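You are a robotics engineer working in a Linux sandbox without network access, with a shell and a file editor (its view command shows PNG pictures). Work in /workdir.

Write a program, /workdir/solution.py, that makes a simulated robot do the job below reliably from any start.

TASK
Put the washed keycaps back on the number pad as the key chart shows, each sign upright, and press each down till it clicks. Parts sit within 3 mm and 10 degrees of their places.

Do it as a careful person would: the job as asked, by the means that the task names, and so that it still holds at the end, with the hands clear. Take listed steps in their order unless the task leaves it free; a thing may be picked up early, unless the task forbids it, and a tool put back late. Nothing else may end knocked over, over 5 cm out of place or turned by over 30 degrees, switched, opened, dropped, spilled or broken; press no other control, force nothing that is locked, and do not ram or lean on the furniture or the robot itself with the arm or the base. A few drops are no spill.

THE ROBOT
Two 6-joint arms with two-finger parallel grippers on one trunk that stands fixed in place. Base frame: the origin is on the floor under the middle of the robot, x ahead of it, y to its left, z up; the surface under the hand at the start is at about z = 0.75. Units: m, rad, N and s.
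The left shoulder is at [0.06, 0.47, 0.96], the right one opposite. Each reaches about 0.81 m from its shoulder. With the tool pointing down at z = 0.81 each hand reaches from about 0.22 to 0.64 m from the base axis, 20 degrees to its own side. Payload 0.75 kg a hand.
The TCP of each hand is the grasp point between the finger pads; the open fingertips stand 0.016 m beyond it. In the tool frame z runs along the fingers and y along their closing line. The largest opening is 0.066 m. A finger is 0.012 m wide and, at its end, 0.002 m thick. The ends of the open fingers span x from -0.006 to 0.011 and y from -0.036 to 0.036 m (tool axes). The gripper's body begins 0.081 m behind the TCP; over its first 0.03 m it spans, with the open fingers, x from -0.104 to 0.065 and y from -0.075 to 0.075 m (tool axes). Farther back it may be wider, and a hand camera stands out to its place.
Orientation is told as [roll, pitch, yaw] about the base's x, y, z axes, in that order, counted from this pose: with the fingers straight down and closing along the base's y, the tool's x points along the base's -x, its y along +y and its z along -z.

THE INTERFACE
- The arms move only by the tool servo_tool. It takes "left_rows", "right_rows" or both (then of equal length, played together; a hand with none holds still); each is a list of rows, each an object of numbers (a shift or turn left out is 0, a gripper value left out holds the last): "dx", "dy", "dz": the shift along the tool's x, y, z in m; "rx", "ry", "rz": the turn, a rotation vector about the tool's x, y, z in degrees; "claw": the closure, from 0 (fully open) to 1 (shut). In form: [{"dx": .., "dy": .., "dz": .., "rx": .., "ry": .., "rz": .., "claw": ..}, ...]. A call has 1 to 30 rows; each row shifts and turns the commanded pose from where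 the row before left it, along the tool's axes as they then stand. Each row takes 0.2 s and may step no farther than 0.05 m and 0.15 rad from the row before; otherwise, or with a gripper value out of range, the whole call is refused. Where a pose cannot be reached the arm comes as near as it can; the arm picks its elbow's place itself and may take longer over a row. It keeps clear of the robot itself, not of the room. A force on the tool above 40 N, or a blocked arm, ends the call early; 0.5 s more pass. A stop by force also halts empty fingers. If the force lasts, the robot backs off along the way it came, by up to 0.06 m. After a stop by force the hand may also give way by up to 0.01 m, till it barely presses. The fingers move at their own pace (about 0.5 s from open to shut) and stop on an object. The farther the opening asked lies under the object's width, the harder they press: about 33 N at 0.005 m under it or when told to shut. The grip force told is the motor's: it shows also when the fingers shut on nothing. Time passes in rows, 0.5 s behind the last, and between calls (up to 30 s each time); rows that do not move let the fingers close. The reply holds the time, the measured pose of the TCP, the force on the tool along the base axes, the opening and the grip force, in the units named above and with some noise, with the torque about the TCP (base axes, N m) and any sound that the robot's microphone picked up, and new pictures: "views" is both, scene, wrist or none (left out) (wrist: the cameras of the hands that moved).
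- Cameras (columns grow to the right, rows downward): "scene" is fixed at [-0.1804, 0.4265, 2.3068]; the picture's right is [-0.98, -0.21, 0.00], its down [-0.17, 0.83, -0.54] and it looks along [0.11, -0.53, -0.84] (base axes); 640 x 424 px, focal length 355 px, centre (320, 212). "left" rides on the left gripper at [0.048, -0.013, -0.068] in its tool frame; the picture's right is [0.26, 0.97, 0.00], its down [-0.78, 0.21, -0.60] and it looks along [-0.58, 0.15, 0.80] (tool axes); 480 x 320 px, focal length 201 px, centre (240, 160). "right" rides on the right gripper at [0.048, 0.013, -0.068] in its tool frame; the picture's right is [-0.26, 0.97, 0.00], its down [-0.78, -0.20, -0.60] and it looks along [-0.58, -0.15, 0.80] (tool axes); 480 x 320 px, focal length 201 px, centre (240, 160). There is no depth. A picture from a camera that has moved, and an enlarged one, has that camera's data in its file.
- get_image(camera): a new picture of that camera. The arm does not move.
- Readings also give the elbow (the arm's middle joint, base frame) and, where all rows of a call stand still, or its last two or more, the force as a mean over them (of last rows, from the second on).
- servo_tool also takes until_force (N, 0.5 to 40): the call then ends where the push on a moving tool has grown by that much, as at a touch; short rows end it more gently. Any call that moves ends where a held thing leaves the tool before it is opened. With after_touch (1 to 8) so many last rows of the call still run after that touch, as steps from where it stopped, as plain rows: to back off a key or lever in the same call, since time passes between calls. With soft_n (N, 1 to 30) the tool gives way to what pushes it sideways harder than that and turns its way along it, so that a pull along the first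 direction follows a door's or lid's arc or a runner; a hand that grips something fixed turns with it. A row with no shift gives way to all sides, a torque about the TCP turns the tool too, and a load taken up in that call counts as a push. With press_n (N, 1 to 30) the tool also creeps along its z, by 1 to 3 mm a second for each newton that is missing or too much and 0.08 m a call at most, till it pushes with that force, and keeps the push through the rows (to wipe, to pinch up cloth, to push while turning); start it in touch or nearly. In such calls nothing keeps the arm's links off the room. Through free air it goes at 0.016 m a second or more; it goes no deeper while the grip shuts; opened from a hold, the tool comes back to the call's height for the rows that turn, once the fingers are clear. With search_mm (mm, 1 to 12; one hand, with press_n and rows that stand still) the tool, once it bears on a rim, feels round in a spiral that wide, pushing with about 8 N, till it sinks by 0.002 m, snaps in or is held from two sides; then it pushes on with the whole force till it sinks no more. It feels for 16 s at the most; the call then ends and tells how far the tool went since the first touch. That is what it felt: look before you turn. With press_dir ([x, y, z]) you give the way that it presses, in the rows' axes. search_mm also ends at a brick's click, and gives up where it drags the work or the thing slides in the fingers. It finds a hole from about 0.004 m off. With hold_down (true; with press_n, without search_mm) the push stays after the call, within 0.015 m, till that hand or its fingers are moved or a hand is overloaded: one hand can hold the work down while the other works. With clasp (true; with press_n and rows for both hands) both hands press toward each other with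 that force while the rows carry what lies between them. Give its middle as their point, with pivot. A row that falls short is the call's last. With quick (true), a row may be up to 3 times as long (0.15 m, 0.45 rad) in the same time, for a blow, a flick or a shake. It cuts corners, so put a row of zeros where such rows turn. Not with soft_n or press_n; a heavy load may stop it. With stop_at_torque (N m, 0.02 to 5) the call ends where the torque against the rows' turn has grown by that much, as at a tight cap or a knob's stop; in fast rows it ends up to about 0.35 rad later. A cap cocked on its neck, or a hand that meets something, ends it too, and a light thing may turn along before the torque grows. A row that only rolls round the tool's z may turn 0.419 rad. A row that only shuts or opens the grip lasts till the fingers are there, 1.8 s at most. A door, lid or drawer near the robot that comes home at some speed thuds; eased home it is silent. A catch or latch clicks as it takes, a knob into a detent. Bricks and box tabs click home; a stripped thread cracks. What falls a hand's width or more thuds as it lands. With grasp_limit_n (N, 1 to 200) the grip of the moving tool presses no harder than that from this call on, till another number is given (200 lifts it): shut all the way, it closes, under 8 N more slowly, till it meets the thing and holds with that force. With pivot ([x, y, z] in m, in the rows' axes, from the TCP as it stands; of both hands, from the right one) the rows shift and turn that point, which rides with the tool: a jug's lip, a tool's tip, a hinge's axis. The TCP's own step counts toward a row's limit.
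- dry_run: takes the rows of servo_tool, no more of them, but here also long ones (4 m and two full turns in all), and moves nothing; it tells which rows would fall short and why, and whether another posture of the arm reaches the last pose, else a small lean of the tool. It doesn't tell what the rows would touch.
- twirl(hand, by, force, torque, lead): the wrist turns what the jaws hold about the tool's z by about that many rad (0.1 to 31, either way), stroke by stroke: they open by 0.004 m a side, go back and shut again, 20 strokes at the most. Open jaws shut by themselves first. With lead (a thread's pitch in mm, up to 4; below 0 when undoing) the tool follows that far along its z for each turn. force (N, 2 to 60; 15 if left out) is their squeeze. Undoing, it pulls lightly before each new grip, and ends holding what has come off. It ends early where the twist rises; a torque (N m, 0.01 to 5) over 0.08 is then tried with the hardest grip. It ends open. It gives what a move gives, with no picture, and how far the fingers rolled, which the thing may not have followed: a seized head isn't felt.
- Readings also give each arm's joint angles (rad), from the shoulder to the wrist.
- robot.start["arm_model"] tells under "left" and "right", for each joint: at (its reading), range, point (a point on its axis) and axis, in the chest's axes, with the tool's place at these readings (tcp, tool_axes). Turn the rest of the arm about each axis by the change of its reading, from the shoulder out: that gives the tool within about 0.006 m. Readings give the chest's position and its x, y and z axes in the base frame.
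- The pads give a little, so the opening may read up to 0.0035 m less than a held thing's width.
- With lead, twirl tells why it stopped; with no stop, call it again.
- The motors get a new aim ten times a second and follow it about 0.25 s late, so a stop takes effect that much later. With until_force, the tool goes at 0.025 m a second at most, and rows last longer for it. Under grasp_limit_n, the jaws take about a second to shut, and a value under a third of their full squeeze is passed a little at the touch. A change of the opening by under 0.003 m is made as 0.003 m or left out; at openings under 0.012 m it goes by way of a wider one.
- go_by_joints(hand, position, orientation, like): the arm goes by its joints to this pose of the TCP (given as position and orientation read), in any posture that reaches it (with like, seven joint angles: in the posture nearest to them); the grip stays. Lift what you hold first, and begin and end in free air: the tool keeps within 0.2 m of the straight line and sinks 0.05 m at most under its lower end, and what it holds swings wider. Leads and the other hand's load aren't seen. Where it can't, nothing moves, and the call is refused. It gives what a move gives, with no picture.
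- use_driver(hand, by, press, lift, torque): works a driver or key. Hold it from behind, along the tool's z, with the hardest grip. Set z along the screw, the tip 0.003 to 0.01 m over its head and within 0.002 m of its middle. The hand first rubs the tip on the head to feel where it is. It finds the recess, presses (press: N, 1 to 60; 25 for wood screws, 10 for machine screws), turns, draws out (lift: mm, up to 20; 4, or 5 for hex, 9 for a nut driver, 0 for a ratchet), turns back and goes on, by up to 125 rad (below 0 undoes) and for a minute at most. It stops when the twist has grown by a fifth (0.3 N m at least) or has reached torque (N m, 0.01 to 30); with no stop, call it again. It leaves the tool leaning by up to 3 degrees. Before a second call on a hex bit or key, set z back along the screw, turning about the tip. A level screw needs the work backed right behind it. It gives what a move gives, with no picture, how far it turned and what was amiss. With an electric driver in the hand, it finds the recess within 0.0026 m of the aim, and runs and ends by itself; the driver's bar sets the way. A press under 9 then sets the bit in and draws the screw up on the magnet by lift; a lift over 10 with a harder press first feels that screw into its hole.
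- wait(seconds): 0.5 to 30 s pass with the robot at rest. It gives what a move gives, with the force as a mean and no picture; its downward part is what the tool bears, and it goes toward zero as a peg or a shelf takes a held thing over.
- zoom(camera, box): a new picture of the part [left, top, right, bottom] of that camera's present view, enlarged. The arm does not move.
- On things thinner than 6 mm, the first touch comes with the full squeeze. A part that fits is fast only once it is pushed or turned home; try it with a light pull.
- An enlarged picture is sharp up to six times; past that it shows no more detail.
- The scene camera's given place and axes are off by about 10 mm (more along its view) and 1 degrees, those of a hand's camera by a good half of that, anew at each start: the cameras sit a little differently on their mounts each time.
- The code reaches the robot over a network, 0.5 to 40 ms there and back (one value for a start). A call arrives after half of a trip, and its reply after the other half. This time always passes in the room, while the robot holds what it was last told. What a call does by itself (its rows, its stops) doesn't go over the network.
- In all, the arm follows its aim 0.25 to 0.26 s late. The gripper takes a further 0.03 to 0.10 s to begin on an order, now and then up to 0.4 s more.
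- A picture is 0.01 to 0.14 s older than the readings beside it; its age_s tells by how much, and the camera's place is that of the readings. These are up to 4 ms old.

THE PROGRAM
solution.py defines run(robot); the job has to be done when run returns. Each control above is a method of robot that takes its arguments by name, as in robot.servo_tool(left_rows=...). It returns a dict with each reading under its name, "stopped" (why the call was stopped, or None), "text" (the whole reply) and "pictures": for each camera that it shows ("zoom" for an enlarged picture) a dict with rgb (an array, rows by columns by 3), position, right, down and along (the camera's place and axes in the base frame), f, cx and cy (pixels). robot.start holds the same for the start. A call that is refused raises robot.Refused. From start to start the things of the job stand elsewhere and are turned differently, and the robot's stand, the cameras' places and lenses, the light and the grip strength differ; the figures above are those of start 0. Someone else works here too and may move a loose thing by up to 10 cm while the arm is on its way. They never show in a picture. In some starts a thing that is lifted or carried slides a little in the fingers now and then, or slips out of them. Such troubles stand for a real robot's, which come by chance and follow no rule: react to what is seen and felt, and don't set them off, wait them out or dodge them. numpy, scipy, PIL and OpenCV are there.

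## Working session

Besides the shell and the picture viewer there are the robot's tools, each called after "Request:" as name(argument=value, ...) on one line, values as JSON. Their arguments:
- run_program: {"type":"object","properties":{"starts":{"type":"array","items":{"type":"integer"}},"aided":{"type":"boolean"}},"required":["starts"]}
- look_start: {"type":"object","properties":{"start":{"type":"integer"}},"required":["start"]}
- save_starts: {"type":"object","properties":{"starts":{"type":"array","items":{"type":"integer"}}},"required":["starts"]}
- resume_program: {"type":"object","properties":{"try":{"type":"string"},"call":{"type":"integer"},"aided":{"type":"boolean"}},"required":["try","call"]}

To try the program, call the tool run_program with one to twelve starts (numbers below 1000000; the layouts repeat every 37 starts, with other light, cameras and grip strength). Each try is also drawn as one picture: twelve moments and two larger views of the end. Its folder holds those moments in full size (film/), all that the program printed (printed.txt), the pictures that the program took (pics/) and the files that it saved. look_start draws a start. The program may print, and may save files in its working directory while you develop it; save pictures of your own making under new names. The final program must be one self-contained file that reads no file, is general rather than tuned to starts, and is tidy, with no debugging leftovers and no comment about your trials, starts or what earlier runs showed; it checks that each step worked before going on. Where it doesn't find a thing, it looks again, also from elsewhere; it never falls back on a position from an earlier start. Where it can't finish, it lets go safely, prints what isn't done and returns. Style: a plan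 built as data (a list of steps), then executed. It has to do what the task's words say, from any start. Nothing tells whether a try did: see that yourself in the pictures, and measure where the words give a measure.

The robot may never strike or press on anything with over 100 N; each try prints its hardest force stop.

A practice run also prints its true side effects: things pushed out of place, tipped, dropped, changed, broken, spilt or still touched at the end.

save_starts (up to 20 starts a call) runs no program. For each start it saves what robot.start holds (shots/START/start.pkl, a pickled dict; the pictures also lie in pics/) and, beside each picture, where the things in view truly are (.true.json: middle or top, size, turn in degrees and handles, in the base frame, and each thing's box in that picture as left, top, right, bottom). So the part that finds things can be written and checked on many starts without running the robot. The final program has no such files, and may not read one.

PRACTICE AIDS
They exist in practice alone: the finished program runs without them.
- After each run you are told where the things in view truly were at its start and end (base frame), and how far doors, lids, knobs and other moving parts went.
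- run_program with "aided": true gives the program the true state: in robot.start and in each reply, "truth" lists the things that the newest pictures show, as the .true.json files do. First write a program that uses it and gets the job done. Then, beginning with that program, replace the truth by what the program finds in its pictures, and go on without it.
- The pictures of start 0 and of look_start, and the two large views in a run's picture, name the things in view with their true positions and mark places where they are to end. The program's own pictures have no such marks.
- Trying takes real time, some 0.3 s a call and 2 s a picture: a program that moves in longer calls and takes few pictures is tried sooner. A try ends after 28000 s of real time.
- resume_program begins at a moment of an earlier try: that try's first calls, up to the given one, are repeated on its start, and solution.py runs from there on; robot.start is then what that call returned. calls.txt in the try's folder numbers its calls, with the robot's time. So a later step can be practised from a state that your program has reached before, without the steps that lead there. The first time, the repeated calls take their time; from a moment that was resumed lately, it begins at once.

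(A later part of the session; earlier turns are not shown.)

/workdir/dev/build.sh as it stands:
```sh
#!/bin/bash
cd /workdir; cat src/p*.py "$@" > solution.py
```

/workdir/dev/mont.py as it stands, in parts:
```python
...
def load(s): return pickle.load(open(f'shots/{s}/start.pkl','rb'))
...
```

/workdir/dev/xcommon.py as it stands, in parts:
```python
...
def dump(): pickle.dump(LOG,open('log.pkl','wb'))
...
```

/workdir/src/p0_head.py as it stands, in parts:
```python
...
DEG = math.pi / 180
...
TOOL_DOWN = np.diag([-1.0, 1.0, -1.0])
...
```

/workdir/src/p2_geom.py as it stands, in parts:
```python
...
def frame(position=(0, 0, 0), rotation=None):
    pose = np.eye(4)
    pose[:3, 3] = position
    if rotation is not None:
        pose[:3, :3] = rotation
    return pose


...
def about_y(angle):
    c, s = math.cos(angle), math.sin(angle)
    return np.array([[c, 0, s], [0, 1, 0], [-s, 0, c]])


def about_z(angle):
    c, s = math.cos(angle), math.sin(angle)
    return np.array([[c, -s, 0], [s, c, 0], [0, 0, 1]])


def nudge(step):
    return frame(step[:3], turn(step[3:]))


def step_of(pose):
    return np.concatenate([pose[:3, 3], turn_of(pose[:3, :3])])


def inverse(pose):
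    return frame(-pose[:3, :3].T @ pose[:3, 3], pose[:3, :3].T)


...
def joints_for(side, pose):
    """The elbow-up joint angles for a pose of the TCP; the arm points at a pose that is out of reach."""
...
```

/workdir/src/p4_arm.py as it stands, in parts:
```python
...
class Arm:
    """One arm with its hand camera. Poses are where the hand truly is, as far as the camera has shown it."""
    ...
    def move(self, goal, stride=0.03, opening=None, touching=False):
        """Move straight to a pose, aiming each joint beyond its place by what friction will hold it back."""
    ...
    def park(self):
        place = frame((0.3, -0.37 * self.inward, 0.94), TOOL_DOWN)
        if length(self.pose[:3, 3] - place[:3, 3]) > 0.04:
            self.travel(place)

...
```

```bash
cd /workdir; cat src/p3_vision.py
```

```text
# ---------------------------------------------------------------- pictures

class Picture:
    """A picture with its camera's pose in the base frame."""

    def __init__(self, data, pose):
        self.rgb = np.asarray(data["rgb"], np.float32)
        self.grey = self.rgb.mean(axis=2)
        self.size = np.array(self.grey.shape[::-1])
        self.focal = data["f"]
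        self.centre = np.array([data["cx"], data["cy"]]) - 0.5
        self.lens = np.array([[self.focal, 0, self.centre[0]], [0, self.focal, self.centre[1]], [0, 0, 1]])
        self.pose = pose

    def project(self, points):
        local = carry(inverse(self.pose), points)
        return local[..., :2] / np.maximum(local[..., 2:], 1e-3) * self.focal + self.centre

    def shows(self, points, margin=0):
        pixels = self.project(points)
        return np.all((pixels >= margin) & (pixels <= self.size - 1 - margin), axis=-1)

    def rays(self, pixels):
        slopes = (np.asarray(pixels, float) - self.centre) / self.focal
        return np.concatenate([slopes, np.ones_like(slopes[..., :1])], axis=-1) @ self.pose[:3, :3].T

    def at_height(self, pixels, z):
        rays = self.rays(pixels)
        return self.pose[:3, 3] + rays * (z - self.pose[2, 3]) / np.minimum(rays[..., 2:], -1e-3)

    def pixel_size(self, point):
        return max(float((point - self.pose[:3, 3]) @ self.pose[:3, 2]), 1e-3) / self.focal

    def area_of(self, corners):
        return cv2.contourArea(cv2.convexHull(self.project(corners).astype(np.float32)))

    def flatten(self, pose, half, step, image=None):
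        """The square of the pose's xy plane around its origin as seen from straight above; rows follow y."""
        count = round(half / step)
        local = inverse(self.pose) @ pose @ frame((-count * step, -count * step, 0))
        warp = self.lens @ (local[:3, [0, 1, 3]] * (step, step, 1))
        return cv2.warpPerspective(self.grey if image is None else image, warp, (2 * count + 1,) * 2,
                                   flags=cv2.INTER_LINEAR | cv2.WARP_INVERSE_MAP)

    def white(self):
        return cv2.GaussianBlur(self.rgb.min(axis=2), (0, 0), 0.7)

    def colours(self):
        """How orange and how blue each pixel is, beyond the colour cast of the grey things."""
        red, green, blue = cv2.split(cv2.GaussianBlur(self.rgb, (0, 0), 0.6))
        warm, cold = (red - green) / (red + green + 20), (blue - red) / (blue + red + 20)
        plain = (np.abs(warm) < 0.12) & (cold < 0.1) & (green > 35) & (red < 245)
        if plain.sum() < 300:
            return warm, cold
        return warm - np.median(warm[plain]), cold - np.median(cold[plain])

    def blue(self):
        """Where the picture shows the board."""
        cold = self.colours[1]
        if np.sum(cold > 0.13) < 500:
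            return cold > 0.13
        tone, level_of_grey = np.median(cold[cold > 0.13]), np.median(self.grey[cold > 0.13])
        return (cold > max(0.1, 0.55 * tone)) & (self.grey > 0.6 * level_of_grey)


def blobs(mask):
    """The pieces of a mask: their labels, and for each its label, box, area and middle."""
    count, labels, stats, middles = cv2.connectedComponentsWithStats(mask.astype(np.uint8))
    return labels, [(i, stats[i, :4], stats[i, 4], middles[i]) for i in range(1, count)]


def correlation(a, b):
    a, b = a - a.mean(), b - b.mean()
    return float((a * b).sum() / max(math.sqrt((a * a).sum() * (b * b).sum()), 1e-9))


def fingertip_shift(picture, opening):
    """How far the open fingertips lie off their drawn place, in a picture posed in the tool's frame; or None."""
    step, count = 0.25 * MM, 140
    corners = np.array([[4.8 * MM, hand * opening / 2, FINGERTIP] for hand in (-1, 1)])
    seen = []
    for corner, hand in zip(corners, (-1, 1)):
        patch = np.log(picture.flatten(frame(corner), count * step, step, picture.rgb[..., 2] + 1) + 15)
        along_y, along_x = np.gradient(cv2.GaussianBlur(patch, (0, 0), 1.6), step / MM)
        outline = np.array([(-2.8, 7.5), (0, 0), (-9.6, 0), (-15.7, 3.5)]) * (1, hand) * MM / step
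        score = 1
        for a, b in zip(outline, outline[1:]):
            normal = hand * np.array([a[1] - b[1], b[0] - a[0]]) / length(b - a)
            rise = along_x * normal[0] + along_y * normal[1] - np.abs(along_x * normal[1] - along_y * normal[0])
            line = np.zeros((129, 129), np.float32)
            cv2.line(line, *(tuple(int(round(64 + value)) for value in end) for end in (a, b)), 1)
            score = score * cv2.filter2D(np.maximum(rise, 0) ** 0.3, -1, line / line.sum())
        row, column = np.unravel_index(np.argmax(score[50:-50, 50:-50]), (2 * count - 99,) * 2)
        seen.append(corner + np.array([column + 50 - count, row + 50 - count, 0]) * step)
    pixels = picture.project(seen)
    fit = least_squares(lambda shift: (picture.project(corners + shift) - pixels).ravel(), np.zeros(3), x_scale=MM)
    return fit.x if np.abs(fit.fun).max() < 0.015 * picture.focal and length(fit.x) < 32 * MM else None


# ---------------------------------------------------------------- signs

FACE = 9.6 * MM
UNDERLINE = "-71.9,-85 71.9,-85 71.9,-73.8 -71.9,-73.8"


@functools.lru_cache(maxsize=None)
def fine_face(sign):
    outlines = [np.array([corner.split(",") for corner in outline.split()], float)
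                for outline in SIGNS[sign].split("|") + [UNDERLINE]]
    face = np.ones((1001, 1001), np.uint8)
    cv2.fillPoly(face, [np.round(outline * 4 + 500).astype(np.int32) for outline in outlines], 0)
    return cv2.GaussianBlur(face.astype(np.float32), (0, 0), 2)[::4, ::4]


@functools.lru_cache(maxsize=1024)
def face_of(sign, step, blur):
    """The top of a cap as `Picture.flatten` gives it; step and blur are in tenths of a millimetre."""
    count = round(FACE / (step * MM / 10))
    picks = 125 + step * np.arange(-count, count + 1)
    return cv2.GaussianBlur(fine_face(sign), (0, 0), blur)[np.ix_(picks, picks)]


def camera_blur(picture, pose):
    return int(np.clip(round(0.7 * picture.pixel_size(pose[:3, 3]) / (MM / 10)), 1, 12))


def fit_sign(picture, sign, guess, tilt_slack=2 * DEG, blurs=(4, 2, 1)):
    """Refine a cap's pose till its sign lies on the picture; gives the pose and the likeness (up to 1)."""
    step = 0.2 * MM
    face = face_of(sign, 2, camera_blur(picture, guess))
    ticks = (np.arange(len(face)) - len(face) // 2) * step
    x, y = (grid[::2, ::2].ravel() for grid in np.meshgrid(ticks, ticks))
    firmness = np.diag(1 / np.array([0.03, 0.03, 0.03, tilt_slack, tilt_slack, 1]) ** 2)
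    pose = guess
    for blur in blurs:
        wanted = cv2.GaussianBlur(face, (0, 0), blur)[::2, ::2].ravel()
        weights = np.ones_like(wanted)
        for _ in range(6):
            patch = cv2.GaussianBlur(picture.flatten(pose, FACE, step), (0, 0), blur)
            along_y, along_x = (slope[::2, ::2].ravel() for slope in np.gradient(patch, step))
            seen = patch[::2, ::2].ravel()
            for _ in range(2):
                contrast, ink = np.polyfit(wanted, seen, 1, w=np.sqrt(weights))
                if contrast < 8:
                    return guess, 0.0
                errors = (seen - ink) / contrast - wanted
                weights = 1 / (1 + (errors / 0.2) ** 2) ** 2
            eye = inverse(pose) @ picture.pose[:, 3]
            along_z = (along_x * (x - eye[0]) + along_y * (y - eye[1])) / eye[2]
            slopes = np.column_stack([along_x, along_y, along_z, along_z * y, -along_z * x,
                                      along_y * x - along_x * y]) / contrast
            drift = step_of(inverse(guess) @ pose)
            weighted = slopes.T * weights * 4
            change = -np.linalg.solve(weighted @ slopes + firmness, weighted @ errors + firmness @ drift)
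            pose = pose @ nudge(change)
            if length(change[:3]) < 0.02 * MM and length(change[3:]) < 0.1 * DEG:
                break
    return pose, correlation(picture.flatten(pose, FACE, step), face)


def fit_outline(picture, sign, guess, tilt_slack=2 * DEG):
    """Refine a cap's pose till its outline lies on the picture, with its sign kept where the guess shows it.

    Gives the pose and the share of the outline that was found.
    """
    corners = box_corners(half_size(sign) - ROUNDING, ROUNDING - CAP_HEIGHT, -ROUNDING)
    across = np.linalg.svd([guess[:3, 3] - picture.pose[:3, 3]])[2][1:]
    firmness = np.diag(1 / np.array([0.01, 0.01, 0.01, tilt_slack, tilt_slack, 5 * DEG]) ** 2)
    firmness[:3, :3] += guess[:3, :3].T @ across.T @ across @ guess[:3, :3] / (0.15 * MM) ** 2
    pixel = picture.pixel_size(guess[:3, 3])
    pose, weights = guess, np.zeros(1)
    for reach in (1.5 * MM + pixel, 0.6 * MM + pixel, 0.4 * MM + pixel):
        eye = (inverse(pose) @ picture.pose[:, 3])[:3]
        order = cv2.convexHull(picture.project(carry(pose, corners)).astype(np.float32), returnPoints=False)
        hull, points, normals = corners[order.ravel()], [], []
        for a, b in zip(hull, np.roll(hull, -1, axis=0)):
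            normal = np.cross(b - a, a - eye)
            normal *= np.sign(normal @ (a - corners.mean(axis=0))) / length(normal)
            points += list(np.linspace(a, b, round(length(b - a) / (1.5 * MM))) + ROUNDING * normal)
            normals += [normal] * (len(points) - len(normals))
        points, normals, ticks = np.array(points), np.array(normals), np.linspace(-reach, reach, 31)
        lines = carry(pose, points[:, None] + ticks[:, None] * normals[:, None])
        profiles = cv2.remap(picture.white, picture.project(lines).astype(np.float32), None, cv2.INTER_LINEAR)
        drops = np.maximum(profiles[:, :-1] - profiles[:, 1:], 0) ** 3
        offsets = drops @ (ticks[:-1] + ticks[1:]) / 2 / (drops.sum(axis=1) + 1e-9)
        clear = picture.shows(lines).all(axis=1) & (profiles[:, :8].max(axis=1) > 1.3 * profiles[:, -8:].min(axis=1))
        slopes = np.column_stack([normals, np.cross(points, normals)])
        drift, change = step_of(inverse(guess) @ pose), np.zeros(6)
        for spread in (1.0, 0.5, 0.25, 0.2):
            weights = clear / (1 + ((offsets - slopes @ change) / (spread * MM + pixel / 2)) ** 2) ** 2
            weighted = slopes.T * weights / (0.2 * MM + pixel) ** 2
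            change = np.linalg.solve(weighted @ slopes + firmness, weighted @ offsets - firmness @ drift)
        pose = pose @ nudge(change)
    return pose, float(np.mean(weights > 0.3))


def match_sign(picture, sign, guess, reach):
    """Slide a sign over the picture within the guess's plane; gives the best pose and its likeness."""
    step = 0.4 * MM
    face = face_of(sign, 4, max(camera_blur(picture, guess), 2))
    scores = cv2.matchTemplate(picture.flatten(guess, FACE + reach, step), face, cv2.TM_CCOEFF_NORMED)
    row, column = np.unravel_index(np.argmax(scores[1:-1, 1:-1]), np.array(scores.shape) - 2)
    shift = []
    for index, (a, b, c) in ((column, scores[row + 1, column:column + 3]), (row, scores[row:row + 3, column + 1])):
        between = np.clip((a - c) / min(2 * (a - 2 * b + c), -1e-6), -1, 1)
        shift.append((index + 1 + between - len(scores) // 2) * step)
    return guess @ frame((*shift, 0)), float(scores[row + 1, column + 1])


def fit_cap(picture, sign, guess, reach, tilt_slack=2 * DEG):
    """The pose of a cap with a known sign near the guess, or None."""
    pose, likeness = fit_sign(picture, sign, match_sign(picture, sign, guess, reach)[0], tilt_slack)
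    if likeness < 0.78:
        return None
    closer, share = fit_outline(picture, sign, pose, tilt_slack)
    return closer if share > 0.4 else pose


def read_sign(picture, point, reach, signs=tuple(SIGNS)):
    """Read the sign on a level cap whose top lies near the point; gives the sign and the cap's pose, or None."""
    step = 0.8 * MM
    soft = cv2.GaussianBlur(picture.grey, (0, 0), max(0.6 * MM / picture.pixel_size(point), 0.3))
    trials = []
    for yaw in np.arange(0, 360, 8) * DEG:
        plane = level(*point, yaw)
        patch = picture.flatten(plane, FACE + reach, step, soft)
        for sign in signs:
            scores = cv2.matchTemplate(patch, face_of(sign, 8, 7), cv2.TM_CCOEFF_NORMED)
            _, score, _, place = cv2.minMaxLoc(scores)
            trials.append((score, sign, plane, (np.array(place) - len(scores) // 2) * step))
    starts = {}
    for score, sign, plane, shift in sorted(trials, key=lambda trial: -trial[0]):
        if len(starts) < 5 and score > 0.45:
            starts.setdefault(sign, plane @ frame((*shift, 0)))
    fits = sorted(((*fit_sign(picture, sign, start), sign) for sign, start in starts.items()), key=lambda fit: -fit[1])
    if not fits or fits[0][1] < 0.87:
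        return None
    pose, score, sign = fits[0]
    rivals = [other for place, other, _ in fits[1:] if length(place[:3, 3] - pose[:3, 3]) < 10 * MM]
    return None if rivals and 1 - rivals[0] < 1.4 * (1 - score) else (sign, pose)


# ---------------------------------------------------------------- the pad

def stem_marks(picture):
    """The middles of the orange patches that are as large as a whole stem."""
    marks = []
    for _, box, area, middle in blobs((picture.colours[0] > 0.12) & (picture.grey > 12))[1]:
        if area >= 5 and min(box[:2]) > 0 and np.all(box[:2] + box[2:] < picture.size):
            stem = picture.at_height(middle, PAD_Z) + box_corners((2.8 * MM,) * 2, -3.2 * MM, 3.6 * MM)
            if 0.6 < area / max(picture.area_of(stem), 1e-6) < 1.7:
                marks.append(middle)
    return np.array(marks).reshape(-1, 2)


def solve_pose(picture, points, pixels, guess, tilt_slack, shift_slack):
    """The pose near the guess that puts the points on the pixels."""
    slack = np.array([shift_slack] * 3 + [tilt_slack] * 2 + [10 * DEG])

    def errors(step):
        return np.concatenate([(picture.project(carry(guess @ nudge(step), points)) - pixels).ravel(),
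                               0.3 * step / slack])

    step = least_squares(errors, np.zeros(6), x_scale=[MM] * 3 + [DEG] * 3, loss="soft_l1", f_scale=0.5).x
    return guess @ nudge(step)


def seat_of(pad, cell):
    return pad @ frame(STEMS[cell] + UP * SEATED_TOP)


def fit_pad(picture, guess, seated, tilt_slack=2 * DEG, shift_slack=20 * MM):
    """Refine the pad's pose from its bare stems and the signs of its seated caps (cell: sign).

    Gives the pose and the cells that bear it out, or None.
    """
    marks = stem_marks(picture)
    bare = [cell for cell in range(len(CELLS)) if cell not in seated]
    pad, used = guess, []
    for reach in (13 * MM, 4 * MM, 2 * MM):
        found = {}
        for cell, sign in seated.items():
            if picture.shows(carry(seat_of(pad, cell), box_corners((FACE, FACE), 0, 0))).all():
                pose, score = match_sign(picture, sign, seat_of(pad, cell), reach)
                if score > 0.8:
                    found[cell] = picture.project(pose[:3, 3])
        for cell in bare if len(marks) else ():
            stem = carry(pad, STEMS[cell])
            gaps = np.linalg.norm(picture.at_height(marks, stem[2]) - stem, axis=1)
            if gaps.min() < reach:
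                found[cell] = marks[gaps.argmin()]
        if len(found) < 2:
            return None
        cells, pixels = list(found), np.array(list(found.values()))
        points = STEMS[cells] + np.outer([cell in seated for cell in cells], UP * SEATED_TOP)
        pad = solve_pose(picture, points, pixels, guess, tilt_slack, shift_slack)
        gaps = np.linalg.norm(picture.project(carry(pad, points)) - pixels, axis=1)
        used = [cell for cell, gap in zip(cells, gaps) if gap < 1.5]
    return (pad, used) if len(used) >= 2 else None


def find_bare_pad(picture):
    """The pad's pose from the pattern of its stems alone, or None."""
    spots = picture.at_height(stem_marks(picture), PAD_Z)[:, :2] @ (1, 1j)
    stems = STEMS[:, :2] @ (1, 1j)
    pairs = [(a, b) for a, b in itertools.permutations(stems, 2) if abs(abs(a - b) - 2 * PITCH) < MM]
    best, most = None, 0
    for p, q in itertools.combinations(spots, 2):
        for a, b in pairs if abs(abs(p - q) - 2 * PITCH) < 10 * MM else ():
            spin = (q - p) / (b - a)
            gaps = np.abs((p + (stems - a) * spin)[:, None] - spots).min(axis=1)
            score = np.clip(1 - (gaps / (11 * MM)) ** 2, 0, 1).sum()
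            if score > most:
                origin = p - a * spin
                best, most = level(origin.real, origin.imag, PAD_Z, np.angle(spin)), score
    fit = None if best is None else fit_pad(picture, best, {}, 5 * DEG)
    return fit[0] if fit and len(fit[1]) >= 14 else None



# ---------------------------------------------------------------- the board and the chart

def board_points(picture):
    """Points of the blue board."""
    blue = cv2.erode(picture.blue.astype(np.uint8), np.ones((5, 5), np.uint8))
    rows, columns = np.nonzero(blue[::3, ::3])
    points = picture.at_height(np.column_stack([columns, rows]) * 3, BOARD_Z)
    return points[np.linalg.norm(points - picture.pose[:3, 3], axis=1) < 0.42]


def cap_marks(picture, middle, board):
    """Places around a point where a cap may lie: white patches on the board, and strokes on white beside it."""
    blue = picture.blue
    ground = np.median(picture.grey[blue]) if blue.sum() > 500 else np.median(picture.grey)
    plan = picture.flatten(frame(middle), 0.25, MM, np.where(blue, 0, cv2.GaussianBlur(picture.grey, (0, 0), 0.6)))
    paper = cv2.morphologyEx(plan, cv2.MORPH_CLOSE, cv2.getStructuringElement(cv2.MORPH_ELLIPSE, (9, 9)))
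    white = cv2.morphologyEx((paper > 1.2 * ground).astype(np.float32), cv2.MORPH_OPEN, np.ones((5, 5), np.uint8))
    inside = cv2.fillConvexPoly(np.zeros_like(plan), np.round((board - middle[:2]) / MM + 250).astype(np.int32), 1)
    beside = cv2.dilate(inside, np.ones((201, 201), np.uint8)) - cv2.erode(inside, np.ones((15, 15), np.uint8))
    ink = white * beside * np.maximum((paper - plan) / (paper + 10) - 0.08, 0)
    places = []
    for cue, least in ((white * cv2.erode(inside, np.ones((9, 9), np.uint8)), 0.2), (ink, 0.018)):
        cue = cv2.GaussianBlur(cue, (0, 0), 7)
        rows, columns = np.nonzero((cue > least) & (cue == cv2.dilate(cue, np.ones((33, 33), np.uint8))))
        places += [middle + np.array([column - 250, row - 250, 0]) * MM for row, column in zip(rows, columns)]
    return places


def chart_cells(picture):
    """The outlines of the largest group of bright cells that lie side by side in a dark frame."""
    grey = cv2.GaussianBlur(picture.grey, (0, 0), 0.7)
    bright = grey > 0.62 * cv2.blur(cv2.dilate(grey, np.ones((21, 21), np.uint8)), (21, 21))
    cells = [outline for outline in cv2.findContours(bright.astype(np.uint8), cv2.RETR_LIST, cv2.CHAIN_APPROX_SIMPLE)[0]
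             if max(150, 0.7 * np.prod(cv2.minAreaRect(outline)[1])) < -cv2.contourArea(outline, True) < 12000]
    rims = np.zeros(grey.shape, np.uint8)
    for cell in cells:
        cv2.drawContours(rims, [cell], 0, 1, round(0.3 * math.sqrt(cv2.contourArea(cell))))
    labels = blobs(rims)[0]
    groups = [labels[cell[0, 0, 1], cell[0, 0, 0]] for cell in cells]
    return [cell for cell, group in zip(cells, groups) if group == max(groups, key=groups.count)]


def read_chart(picture):
    """The sign of each cell and the pose of the chart's face, or None."""
    cells = chart_cells(picture)
    if len(cells) < len(CELLS):
        return None
    middles = np.array([[sums["m10"] / sums["m00"], sums["m01"] / sums["m00"]] for sums in map(cv2.moments, cells)])
    hull = cv2.convexHull(np.vstack(cells))
    corners = cv2.approxPolyDP(hull, 0.04 * cv2.arcLength(hull, True), True).reshape(-1, 2).astype(np.float32)
    grid = np.float32([[-0.45, -0.45], [3.45, -0.45], [3.45, 4.45], [-0.45, 4.45]])
    for first in range(4 if len(corners) == 4 else 0):
        warp = cv2.getPerspectiveTransform(np.roll(corners, first, axis=0), grid)
        gaps = np.linalg.norm(np.array(CELLS)[:, None] - cv2.perspectiveTransform(middles[None], warp), axis=2)
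        if gaps.min(axis=1).max() < 0.25:
            break
    else:
        return None
    _, spin, shift = cv2.solvePnP(STEMS, middles[gaps.argmin(axis=1)], picture.lens, None)

    def place(point, scale):
        return picture.pose @ frame((turn(spin.ravel()) @ point + shift.ravel()) * scale, turn(spin.ravel()))

    signs = list(SIGNS)
    scores = np.array([[match_sign(picture, sign, place(stem, 1 / CHART_SIGN_SCALE), 2 * MM)[1] for sign in signs]
                       for stem in STEMS])
    chosen = scores.argmax(axis=1)
    if len(set(chosen)) < len(CELLS) or scores.max(axis=1).min() < 0.8:
        return None
    return [signs[index] for index in chosen], place(np.zeros(3), CHART_PITCH / PITCH)
```

```bash
cd /workdir; sed -n '396,400p;655,658p;796,798p' runs/011_start11/calls.txt | cut -c1-400; python3 - <<'E'
import pickle
L=pickle.load(open('runs/011_start11/log.pkl','rb'))
for i in (396,397,398,655,796,1002):
    e=L[i]; print(i,e[0],e[1]); print({k:v for k,v in e[2].items() if k!='pictures' and not k.startswith('left')}); print(e[3])
E
ls runs/011_start11/pics | head -5; ls runs/011_start11/pics | wc -l
```

```text
396 434.4 s servo_tool
397 434.4 s zoom
398 435.6 s servo_tool
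399 436.3 s servo_tool
400 437.1 s servo_tool
655 850.9 s servo_tool
656 854.6 s servo_tool
657 855.4 s go_by_joints
658 857.5 s servo_tool
796 1045.0 s zoom
797 1045.8 s servo_tool
798 1046.5 s servo_tool
396 seat/pick zoom
{'stopped': None, '2.50 times; it has an f, cx and cy of its own': ''}
{'camera': 'right', 'box': [147, 62, 339, 190]}
397 seat/pick/descend servo_tool
{'stopped': None, 'clock': 435.6, 'right_position': [0.225, 0.0507, 0.7918], 'right_orientation': [-0.037, -0.045, 1.635], 'right_ft_force': [1.4, 3.3, 4.0], 'right_torque': [-0.16, 0.12, -0.04], 'right_gripper_width': 0.038, 'right_gripper_force': 0.1, 'right_joint angles': [1.271, 0.838, 0.0, 1.164, -0.021, 1.086, -0.356], 'right_elbow': [0.1381, -0.219, 1.1171], 'right hand out of reach, approached as far as the arm can': "row 3 (row 3: the arm would meet the robot's body; short by 0.006 m and 0.0 rad)", "right joints allow a turn about the tool's z of": [0.0, 0.0], 'chest position': [-0.0001, 0.0, 0.96], 'chest axes': [[1.0, 0.0, 0.0], [0.0, 1.0, 0.0], [0.0, 0.0, 1.0]]}
{'right_rows': [{'dx': 0.007546097759357806, 'dy': -0.0025241799321918247, 'dz': 0.004838374347797994, 'rx': 0.9615919487950229, 'ry': 1.4664661992968502, 'rz': -0.6092491305172189}, {'dx': -0.0003619092016598216, 'dy': 0.0020500326822591518, 'dz': 0.005083632742257631, 'rx': -0.43999361920848723, 'ry': -0.18053978201778415, 'rz': 0.0030309849654612656}, {'dx': -0.00034427766823891834, 'dy': 0.002009568623478611, 'dz': 0.005101218234374791, 'rx': -0.43441695752237375, 'ry': -0.1798371257663821, 'rz': 0.013460225041565858}, {'dx': 3.8558375844456746e-05, 'dy': 0.0010009622473620982, 'dz': 0.005116840937807919, 'rx': -0.42477814634015604, 'ry': -0.17825096186596998, 'rz': 0.13300688285362428}, {'dx': 0.0, 'dy': 0.0, 'dz': 0.0, 'rx':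 -3.7099996039077997e-16, 'ry': -4.3379029318386397e-17, 'rz': -5.320848271737129e-16}]}
398 let_go servo_tool
{'stopped': None, 'clock': 436.3, 'right_position': [0.2247, 0.0494, 0.7898], 'right_orientation': [-0.052, -0.03, 1.639], 'right_ft_force': [-4.3, -10.2, 3.6], 'right_torque': [0.18, 0.08, 0.02], 'right_gripper_width': 0.0384, 'right_gripper_force': 0.5, 'right_joint angles': [1.278, 0.841, 0.0, 1.162, -0.044, 1.091, -0.342], 'right_elbow': [0.1362, -0.218, 1.1148], "right joints allow a turn about the tool's z of": [0.175, 0.0], 'chest position': [-0.0001, 0.0, 0.96], 'chest axes': [[1.0, 0.0, 0.0], [0.0, 1.0, 0.0], [0.0, 0.0, 1.0]]}
{'right_rows': [{'dx': 0.0007156933347261745, 'dy': -0.0033621625538609364, 'dz': 0.000131768761285682, 'rx': 1.2561248275142587, 'ry': 0.38122847673803445, 'rz': 0.0974351020047125}]}
655 seat/pick servo_tool
{'stopped': None, 'clock': 854.6, 'right_position': [0.2173, 0.0439, 0.8328], 'right_orientation': [0.003, -0.061, 1.606], 'right_ft_force': [-4.0, -12.9, -0.7], 'right_torque': [0.15, -0.05, -0.06], 'right_gripper_width': 0.038, 'right_gripper_force': 0.1, 'right_joint angles': [1.265, 0.742, 0.0, 1.201, 0.026, 1.143, -0.353], 'right_elbow': [0.1339, -0.2349, 1.1409], 'right hand out of reach, approached as far as the arm can': "row 16 (row 16: the arm would meet the robot's body; short by 0.007 m and 0.035 rad)", "right joints allow a turn about the tool's z of": [3.316, -2.618], 'chest position': [-0.0001, 0.0, 0.96], 'chest axes': [[1.0, 0.0, 0.0], [0.0, 1.0, 0.0], [0.0, 0.0, 1.0]]}
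{'right_rows': [{'dx': -0.0032387350156790487, 'dy': 0.005228627778115589, 'dz': 0.0024287920433011486, 'rx': 0.04749417911285934, 'ry': 0.3162100023075697, 'rz': -0.7136294279261317, 'claw': 0.4242424242424242}, {'dx': 0.005404575094051277, 'dy': 0.02865165121762546, 'dz': 0.008549304328504625, 'rx': -0.3729582473969854, 'ry': 0.2717227465149765, 'rz': -5.97047308312122}, {'dx': 0.0024892953715964015, 'dy': 0.0288202009619272, 'dz': 0.0087518445585353, 'rx': -0.3523996507407301, 'ry': 0.25074674992684176, 'rz': -5.974109182469073}, {'dx': -0.0004480044807583936, 'dy': 0.028673416297455203, 'dz': 0.008921590507327328, 'rx': -0.33012011439165134, 'ry': 0.22590365628985803, 'rz': -5.9793715594232975}, {'dx': -0.003368989147496923, 'dy': 0.028221424699162313, 'dz': 0.00905771847991679, 'rx': -0.3079477564747366, 'ry': 0.1991342892587139, 'rz': -5.985962254219852}, {'dx': -0.006236792619484435, 'dy': 0.02747549142444253, 'dz': 0.00916239731137408, 'rx': -0.28705536078117994, 'ry': 0.17207180406007294, 'rz': -5.993507943882763}, {'dx': -0.009016725540477333, 'dy': 0.02644769162513516, 'dz': 0.009239677524118698, 'rx': -0.2680348129722932, 'ry': 0.14586803399206622, 'rz': -6.001658326270725}, {'dx': -0.011676439274914548, 'dy': 0.025151119210950205, 'dz': 0.009294390692881651, 'rx': -0.25105688940766163, 'ry': 0.12119806747430596, 'rz': -6.010150038737774}, {'dx': -0.014185826794131353, 'dy': 0.023600328812980676, 'dz': 0.009331316455680406, 'rx': -0.23603264140013633, 'ry': 0.09835999464211564, 'rz': -6.018834052230731}, {'dx': -0.015503566523547894, 'dy': 0.021654526654061295, 'dz': 0.009351079919972175, 'rx': -0.19296996468126237, 'ry': 0.37008490719457887, 'rz': -6.0282489987584364}, {'dx': -0.01872332736041375, 'dy': 0.019449304401400174, 'dz': 0.009267273555587098, 'rx':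 -0.10808415554881376, 'ry': 0.05437073427441775, 'rz': -6.09794487626166}, {'dx': -0.020620574838717178, 'dy': 0.017547469242768003, 'dz': 0.00924165976153096, 'rx': -0.18753252338452325, 'ry': 0.03750179133568096, 'rz': -6.045538548621417}, {'dx': -0.022261661268673977, 'dy': 0.01516600434481557, 'dz': 0.009240163251080931, 'rx': -0.17831001551970901, 'ry': 0.022416584568141832, 'rz': -6.055083716809005}, {'dx': -0.023630579385081427, 'dy': 0.012637877270246694, 'dz': 0.009234955472899799, 'rx': -0.16973034090347391, 'ry': 0.008487567780309959, 'rz': -6.06583623794552}, {'dx': -0.024706648895271157, 'dy': 0.009993450762498633, 'dz': 0.009226874810503535, 'rx': -0.1616098226175816, 'ry': -0.004433245943234908, 'rz': -6.078634882755236}, {'dx': -0.02546682464907107, 'dy': 0.007268021934656162, 'dz': 0.009216354677841024, 'rx': -0.15379265626751099, 'ry': -0.01646140100407881, 'rz': -6.095071092593483}, {'dx': -4.139872610064519e-17, 'dy': -3.0089186779794333e-18, 'dz': 3.2293707717719936e-18, 'rx': -2.436721247730016e-16, 'ry': -1.3327060251553978e-16, 'rz': 3.80140470361979e-16}]}
796 seat/pick/descend servo_tool
{'stopped': None, 'clock': 1045.8, 'right_position': [0.2209, 0.0487, 0.7957], 'right_orientation': [-0.005, -0.066, 1.677], 'right_ft_force': [-2.4, -8.1, 1.8], 'right_torque': [-0.01, -0.08, 0.03], 'right_gripper_width': 0.038, 'right_gripper_force': 0.1, 'right_joint angles': [1.262, 0.815, 0.0, 1.194, 0.024, 1.072, -0.428], 'right_elbow': [0.1391, -0.2233, 1.1221], 'right hand out of reach, approached as far as the arm can': "row 1 (row 1: the arm would meet the robot's body; short by 0.006 m and 0.017 rad)", "right joints allow a turn about the tool's z of": [0.0, 0.0], 'chest position': [-0.0001, 0.0, 0.96], 'chest axes': [[1.0, 0.0, 0.0], [0.0, 1.0, 0.0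], [0.0, 0.0, 1.0]]}
{'right_rows': [{'dx': 0.005330187732778441, 'dy': 0.002215584668092124, 'dz': 0.004801780429367719, 'rx': -0.3780604021997441, 'ry': 0.8655082156974752, 'rz': 0.0563433316125048}, {'dx': 0.0006810870655877404, 'dy': 1.926230588145743e-05, 'dz': 0.005264102155621936, 'rx': 0.005502860181494715, 'ry': 0.03742500291493617, 'rz': 0.18389298372065965}, {'dx': 0.0006785026802926807, 'dy': 1.7814283357744826e-05, 'dz': 0.005264651827924706, 'rx': 0.0055168329608960886, 'ry': 0.03737476641227176, 'rz': 0.18333818906847632}, {'dx': 0.0006759035410739385, 'dy': 1.6403290983798497e-05, 'dz': 0.005265176711547651, 'rx': 0.0055194038478301125, 'ry': 0.0373196588932205, 'rz': 0.1827869359106056}, {'dx': 0.0, 'dy': 0.0, 'dz': 0.0, 'rx': -3.835932687900931e-18, 'ry': -2.1682925834985953e-16, 'rz': 4.516250961386482e-16}]}
1002 seat/pick/descend servo_tool
{'stopped': None, 'clock': 1270.3, 'right_position': [0.2188, 0.0493, 0.7982], 'right_orientation': [0.011, -0.07, 1.689], 'right_ft_force': [-2.8, -9.3, 2.1], 'right_torque': [-0.19, 0.13, -0.01], 'right_gripper_width': 0.038, 'right_gripper_force': 0.1, 'right_joint angles': [1.26, 0.813, 0.0, 1.189, 0.042, 1.08, -0.45], 'right_elbow': [0.139, -0.2242, 1.123], 'right hand out of reach, approached as far as the arm can': "row 1 (row 1: the arm would meet the robot's body; short by 0.006 m and 0.017 rad)", "right joints allow a turn about the tool's z of": [0.0, 0.0], 'chest position': [-0.0001, 0.0, 0.96], 'chest axes': [[1.0, 0.0, 0.0], [0.0, 1.0, 0.0], [0.0, 0.0, 1.0]]}
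{'right_rows': [{'dx': 0.002444684714697546, 'dy': 0.005037947273664155, 'dz': 0.00330753249709497, 'rx': -1.2993113040228996, 'ry': 0.28376534893094413, 'rz': -0.6428794977708417}, {'dx': 0.0012825473234671333, 'dy': -0.0007430989591962542, 'dz': 0.005835957886141384, 'rx': 0.3317478347911576, 'ry': 0.16562790617909873, 'rz': 0.30492280034532826}, {'dx': 0.0014982811146977363, 'dy': -0.0012422675446092921, 'dz': 0.0058150125875481296, 'rx': 0.3337754026302198, 'ry': 0.1597528449731408, 'rz': 0.355385219914804}, {'dx': 0.0012461297856438088, 'dy': -0.0006867652483418621, 'dz': 0.0058498846603143905, 'rx': 0.32563221229150385, 'ry': 0.15547357883207488, 'rz': 0.2845021736020491}, {'dx': -6.8701165288138716e-18, 'dy': -8.184962791769252e-19, 'dz': 5.289719568873368e-19, 'rx': -3.7718016825684554e-16, 'ry': 3.870613074613223e-16, 'rz': 1.701757402252876e-16}]}
000_left.json
000_left.png
000_right.json
000_right.png
000_scene.json
650
```

View /workdir/runs/011_start11/film.png

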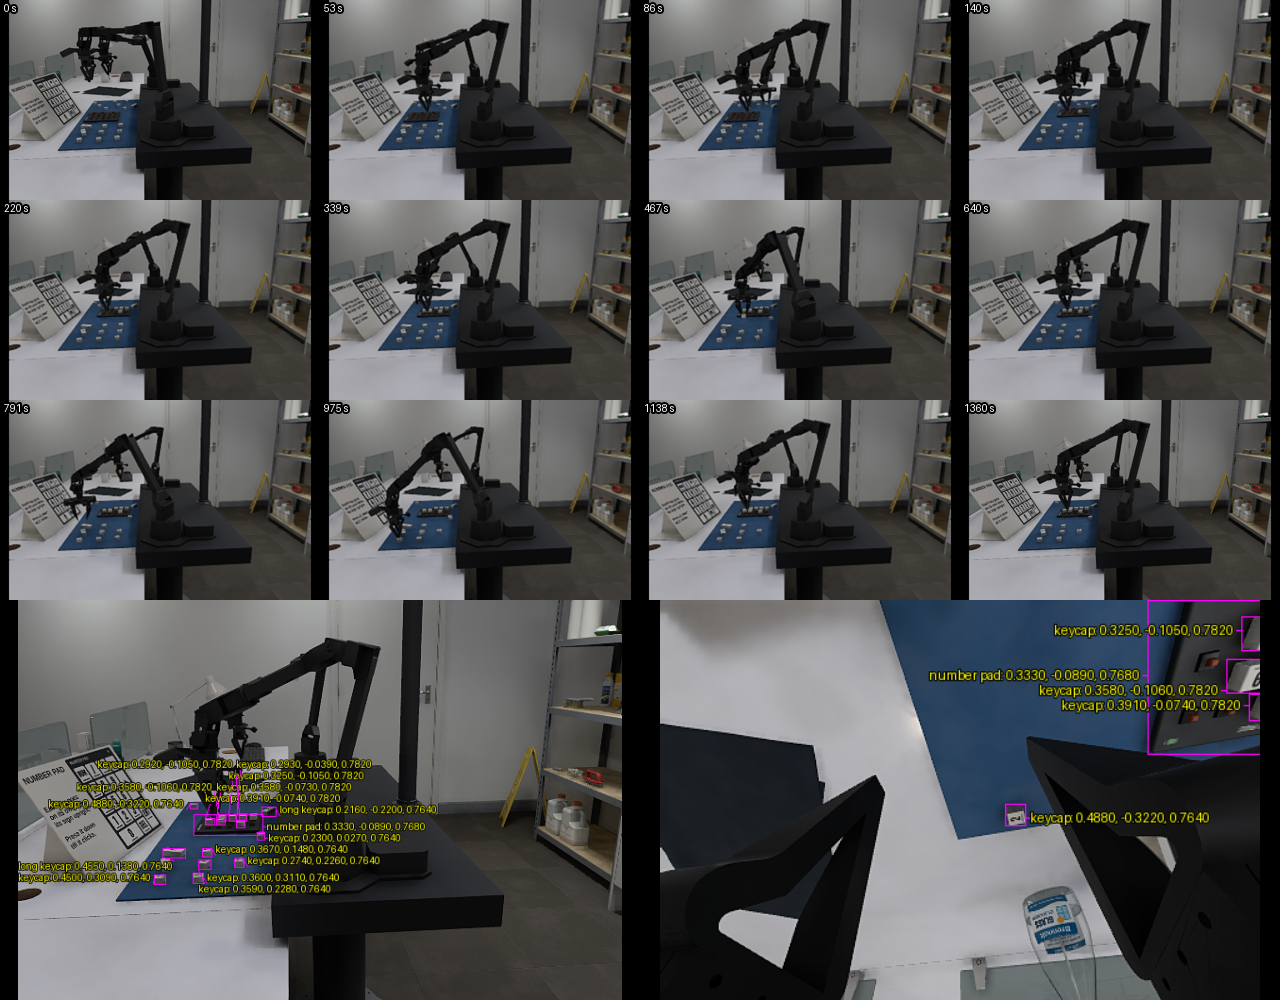

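```bash
cd /workdir
cat > dev/x6.py <<'E'


import pickle
def run(robot):
    out=[]
    for side in ('right',):
        arm=Arm(robot,side)
        other=Arm(robot,'left'); other.park()
        arm.move(frame((0.36,-0.2,0.88),TOOL_DOWN))
        def row(a,b):
            s=step_of(inverse(a)@b)
            return dict(zip(("dx","dy","dz","rx","ry","rz"),map(float,(*s[:3],*np.degrees(s[3:])))))
        first=True
        for y,z in ((-0.2,0.78),(-0.2,0.84),(0.0,0.78),(-0.4,0.78)):
          for tilt in (0,25,-25):
            if tilt and (y,z)!=(-0.2,0.78): continue
            for yaw in range(-180,180,30):
                R=about_z(yaw*DEG)@TOOL_DOWN@about_y(-tilt*DEG)
                a=frame((0.33 if y<-0.1 else 0.3,y,z),R); b=frame((0.1,y,z),R)
                if abs(joints_for(side,a)[5])>2.9: continue
                m=arm.aim@nudge(step_of(inverse(arm.aim)@a)/2)
                r=robot.dry_run(right_rows=[row(arm.aim,m),row(m,a),row(a,b)])
                if first: print(r['text']); first=False
                out.append((y,z,tilt,yaw,r['text']))
    pickle.dump(out,open('dry.pkl','wb'))
E
dev/build.sh dev/x6.py; ls runs/011_start11/pics | sed -n 140,160p
```

```text
1063_zoom.png
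1065_zoom.json
1065_zoom.png
1072_right.json
1072_right.png
1076_zoom.json
1076_zoom.png
1078_zoom.json
1078_zoom.png
107_right.json
107_right.png
1083_zoom.json
1083_zoom.png
1093_zoom.json
1093_zoom.png
1096_right.json
1096_right.png
109_right.json
109_right.png
1100_zoom.json
1100_zoom.png
```

Request:
run_program(starts=[11], aided=true)

```text
start 11: the program ran to its end; ended at 8 s after 71 calls; force stops 0; side effects: none; picture: runs/012_start11/film.png
truly, at the start (base frame, m): number pad middle [0.395, -0.01, 0.768], turned -90.0 degrees; keycap middle [0.272, 0.228, 0.764], turned -92.0 degrees; keycap middle [0.456, -0.245, 0.764], turned -70.0 degrees; keycap middle [0.276, 0.306, 0.764], turned -70.0 degrees; keycap middle [0.451, 0.313, 0.764], turned -85.0 degrees; keycap middle [0.359, 0.145, 0.764], turned -89.0 degrees; keycap middle [0.401, -0.177, 0.764], turned 105.0 degrees; keycap middle [0.275, 0.14, 0.764], turned -100.0 degrees; long keycap middle [0.456, 0.142, 0.764], turned -108.0 degrees; keycap middle [0.361, 0.316, 0.764], turned -82.0 degrees; keycap middle [0.363, 0.229, 0.764], turned -110.0 degrees; keycap middle [0.361, -0.334, 0.764], turned -99.0 degrees; keycap middle [0.275, -0.335, 0.764], turned -76.0 degrees; keycap middle [0.5, -0.32, 0.764], turned -177.0 degrees; keycap middle [0.326, -0.248, 0.764], turned 129.0 degrees; long keycap middle [0.216, -0.22, 0.764], turned -29.0 degrees
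truly, at the end (base frame, m): number pad middle [0.395, -0.01, 0.768], turned -90.0 degrees; keycap middle [0.272, 0.228, 0.764], turned -92.0 degrees; keycap middle [0.456, -0.245, 0.764], turned -70.0 degrees; keycap middle [0.276, 0.306, 0.764], turned -70.0 degrees; keycap middle [0.451, 0.313, 0.764], turned -85.0 degrees; keycap middle [0.359, 0.145, 0.764], turned -89.0 degrees; keycap middle [0.401, -0.177, 0.764], turned 105.0 degrees; keycap middle [0.275, 0.14, 0.764], turned -100.0 degrees; long keycap middle [0.456, 0.142, 0.764], turned -108.0 degrees; keycap middle [0.361, 0.316, 0.764], turned -82.0 degrees; keycap middle [0.363, 0.229, 0.764], turned -110.0 degrees; keycap middle [0.361, -0.334, 0.764], turned -99.0 degrees; keycap middle [0.275, -0.335, 0.764], turned -76.0 degrees; keycap middle [0.5, -0.32, 0.764], turned -177.0 degrees; keycap middle [0.326, -0.248, 0.764], turned 129.0 degrees; long keycap middle [0.216, -0.22, 0.764], turned -29.0 degrees
right hand would fall short: row 3 (row 3: the arm would meet the robot's body; short by 0.102 m and 0.0 rad; no clear posture reaches the last pose from here)
```

```bash
cd /workdir; python3 - <<'E'
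import pickle,re
for y,z,t,yaw,tx in pickle.load(open('runs/012_start11/dry.pkl','rb')):
    m=re.findall(r'row (\d): ([^;]*); short by ([\d.]+) m and ([\d.]+)',tx)
    print(y,z,t,yaw,[(a,b[-12:],round(0.1+float(c),3),d) for a,b,c,d in m])
E
ls runs/011_start11/pics | grep -E '^(13[0-9]|14[0-9])_.*png'; sed -n '128,140p' runs/011_start11/calls.txt; head -3 runs/011_start11/calls.txt; tail -2 runs/011_start11/calls.txt
```

```text
-0.2 0.78 0 -180 [('3', "robot's body", 0.202, '0.0')]
-0.2 0.78 0 -150 [('2', 'he shoulder)', 0.114, '0.297')]
-0.2 0.78 0 -120 [('3', 'he shoulder)', 0.237, '0.017')]
-0.2 0.78 0 -90 [('3', "robot's body", 0.235, '0.0')]
-0.2 0.78 0 -60 [('3', "robot's body", 0.241, '0.0')]
-0.2 0.78 0 -30 [('3', "robot's body", 0.229, '0.0')]
-0.2 0.78 0 0 [('3', "robot's body", 0.203, '0.0')]
-0.2 0.78 0 30 [('3', "robot's body", 0.229, '0.0')]
-0.2 0.78 0 60 [('3', "robot's body", 0.241, '0.0')]
-0.2 0.78 0 90 [('3', "robot's body", 0.236, '0.0')]
-0.2 0.78 0 120 [('3', "robot's body", 0.238, '0.0')]
-0.2 0.78 0 150 [('3', "robot's body", 0.228, '0.0')]
-0.2 0.78 25 -180 [('3', "robot's body", 0.185, '0.0')]
-0.2 0.78 25 -90 [('3', "robot's body", 0.236, '0.0')]
-0.2 0.78 25 -60 [('3', "robot's body", 0.251, '0.0')]
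-0.2 0.78 25 -30 [('3', "robot's body", 0.251, '0.0')]
-0.2 0.78 25 0 [('3', "robot's body", 0.27, '0.0')]
-0.2 0.78 25 30 [('3', "robot's body", 0.264, '0.0')]
-0.2 0.78 25 60 [('3', "robot's body", 0.251, '0.0')]
-0.2 0.78 25 90 [('3', "robot's body", 0.237, '0.0')]
-0.2 0.78 25 120 [('3', "robot's body", 0.228, '0.0')]
-0.2 0.78 25 150 [('3', "robot's body", 0.209, '0.0')]
-0.2 0.78 -25 -180 [('3', "robot's body", 0.318, '0.0')]
-0.2 0.78 -25 -150 [('2', 'he shoulder)', 0.117, '0.401')]
-0.2 0.78 -25 -120 [('3', "robot's body", 0.263, '0.0')]
-0.2 0.78 -25 -90 [('3', "robot's body", 0.236, '0.0')]
-0.2 0.78 -25 -60 [('3', "robot's body", 0.229, '0.0')]
-0.2 0.78 -25 -30 [('3', "robot's body", 0.209, '0.0')]
-0.2 0.78 -25 0 [('3', "robot's body", 0.191, '0.0')]
-0.2 0.78 -25 30 [('3', "robot's body", 0.209, '0.0')]
-0.2 0.78 -25 60 [('3', "robot's body", 0.229, '0.0')]
-0.2 0.78 -25 90 [('3', "robot's body", 0.236, '0.0')]
-0.2 0.78 -25 120 [('3', "robot's body", 0.261, '0.0')]
-0.2 0.78 -25 150 [('3', "robot's body", 0.306, '0.0')]
-0.2 0.84 0 -180 [('3', "robot's body", 0.179, '0.0')]
-0.2 0.84 0 -150 [('2', 'he shoulder)', 0.108, '0.314')]
-0.2 0.84 0 -120 [('3', 'he shoulder)', 0.239, '0.017')]
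-0.2 0.84 0 -90 [('3', "robot's body", 0.212, '0.0')]
-0.2 0.84 0 -60 [('3', "robot's body", 0.214, '0.0')]
-0.2 0.84 0 -30 [('3', "robot's body", 0.203, '0.0')]
-0.2 0.84 0 0 [('3', "robot's body", 0.186, '0.0')]
-0.2 0.84 0 30 [('3', "robot's body", 0.202, '0.0')]
-0.2 0.84 0 60 [('3', "robot's body", 0.214, '0.0')]
-0.2 0.84 0 90 [('3', "robot's body", 0.213, '0.0')]
-0.2 0.84 0 120 [('3', "robot's body", 0.208, '0.0')]
-0.2 0.84 0 150 [('3', "robot's body", 0.198, '0.0')]
0.0 0.78 0 -180 [('3', "robot's body", 0.2, '0.0')]
0.0 0.78 0 -150 [('2', 'he shoulder)', 0.154, '0.593')]
0.0 0.78 0 -90 [('3', "robot's body", 0.235, '0.0')]
0.0 0.78 0 -60 [('3', "robot's body", 0.241, '0.0')]
0.0 0.78 0 -30 [('3', "robot's body", 0.228, '0.0')]
0.0 0.78 0 0 [('3', "robot's body", 0.202, '0.0')]
0.0 0.78 0 30 [('3', "robot's body", 0.228, '0.0')]
0.0 0.78 0 60 [('3', "robot's body", 0.241, '0.0')]
0.0 0.78 0 90 [('3', "robot's body", 0.235, '0.0')]
0.0 0.78 0 120 [('3', "robot's body", 0.237, '0.0')]
0.0 0.78 0 150 [('3', "robot's body", 0.227, '0.0')]
-0.4 0.78 0 -180 [('3', "robot's body", 0.263, '0.0')]
-0.4 0.78 0 -150 [('3', "robot's body", 0.264, '0.0')]
-0.4 0.78 0 -120 [('3', "robot's body", 0.24, '0.0')]
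-0.4 0.78 0 -90 [('3', "robot's body", 0.237, '0.0')]
-0.4 0.78 0 -60 [('3', "robot's body", 0.242, '0.0')]
-0.4 0.78 0 -30 [('3', "robot's body", 0.231, '0.0')]
-0.4 0.78 0 0 [('3', "robot's body", 0.205, '0.0')]
-0.4 0.78 0 30 [('3', "robot's body", 0.229, '0.0')]
-0.4 0.78 0 60 [('3', "robot's body", 0.242, '0.0')]
-0.4 0.78 0 90 [('3', "robot's body", 0.236, '0.0')]
-0.4 0.78 0 120 [('3', "robot's body", 0.24, '0.0')]
-0.4 0.78 0 150 [('3', "robot's body", 0.23, '0.0')]
133_zoom.png
134_right.png
136_zoom.png
137_right.png
139_right.png
142_right.png
144_right.png
146_right.png
128 129.7 s servo_tool
129 130.7 s servo_tool
130 132.2 s servo_tool
131 135.2 s servo_tool
132 135.2 s zoom
133 137.3 s servo_tool
134 137.3 s get_image
135 137.4 s zoom
136 137.6 s zoom
137 139.8 s servo_tool
138 139.9 s get_image
139 142.5 s servo_tool
140 143.6 s servo_tool
1 2.4 s servo_tool
2 4.9 s servo_tool
3 5.0 s get_image
1057 1357.2 s get_image
1058 1360.2 s servo_tool
```

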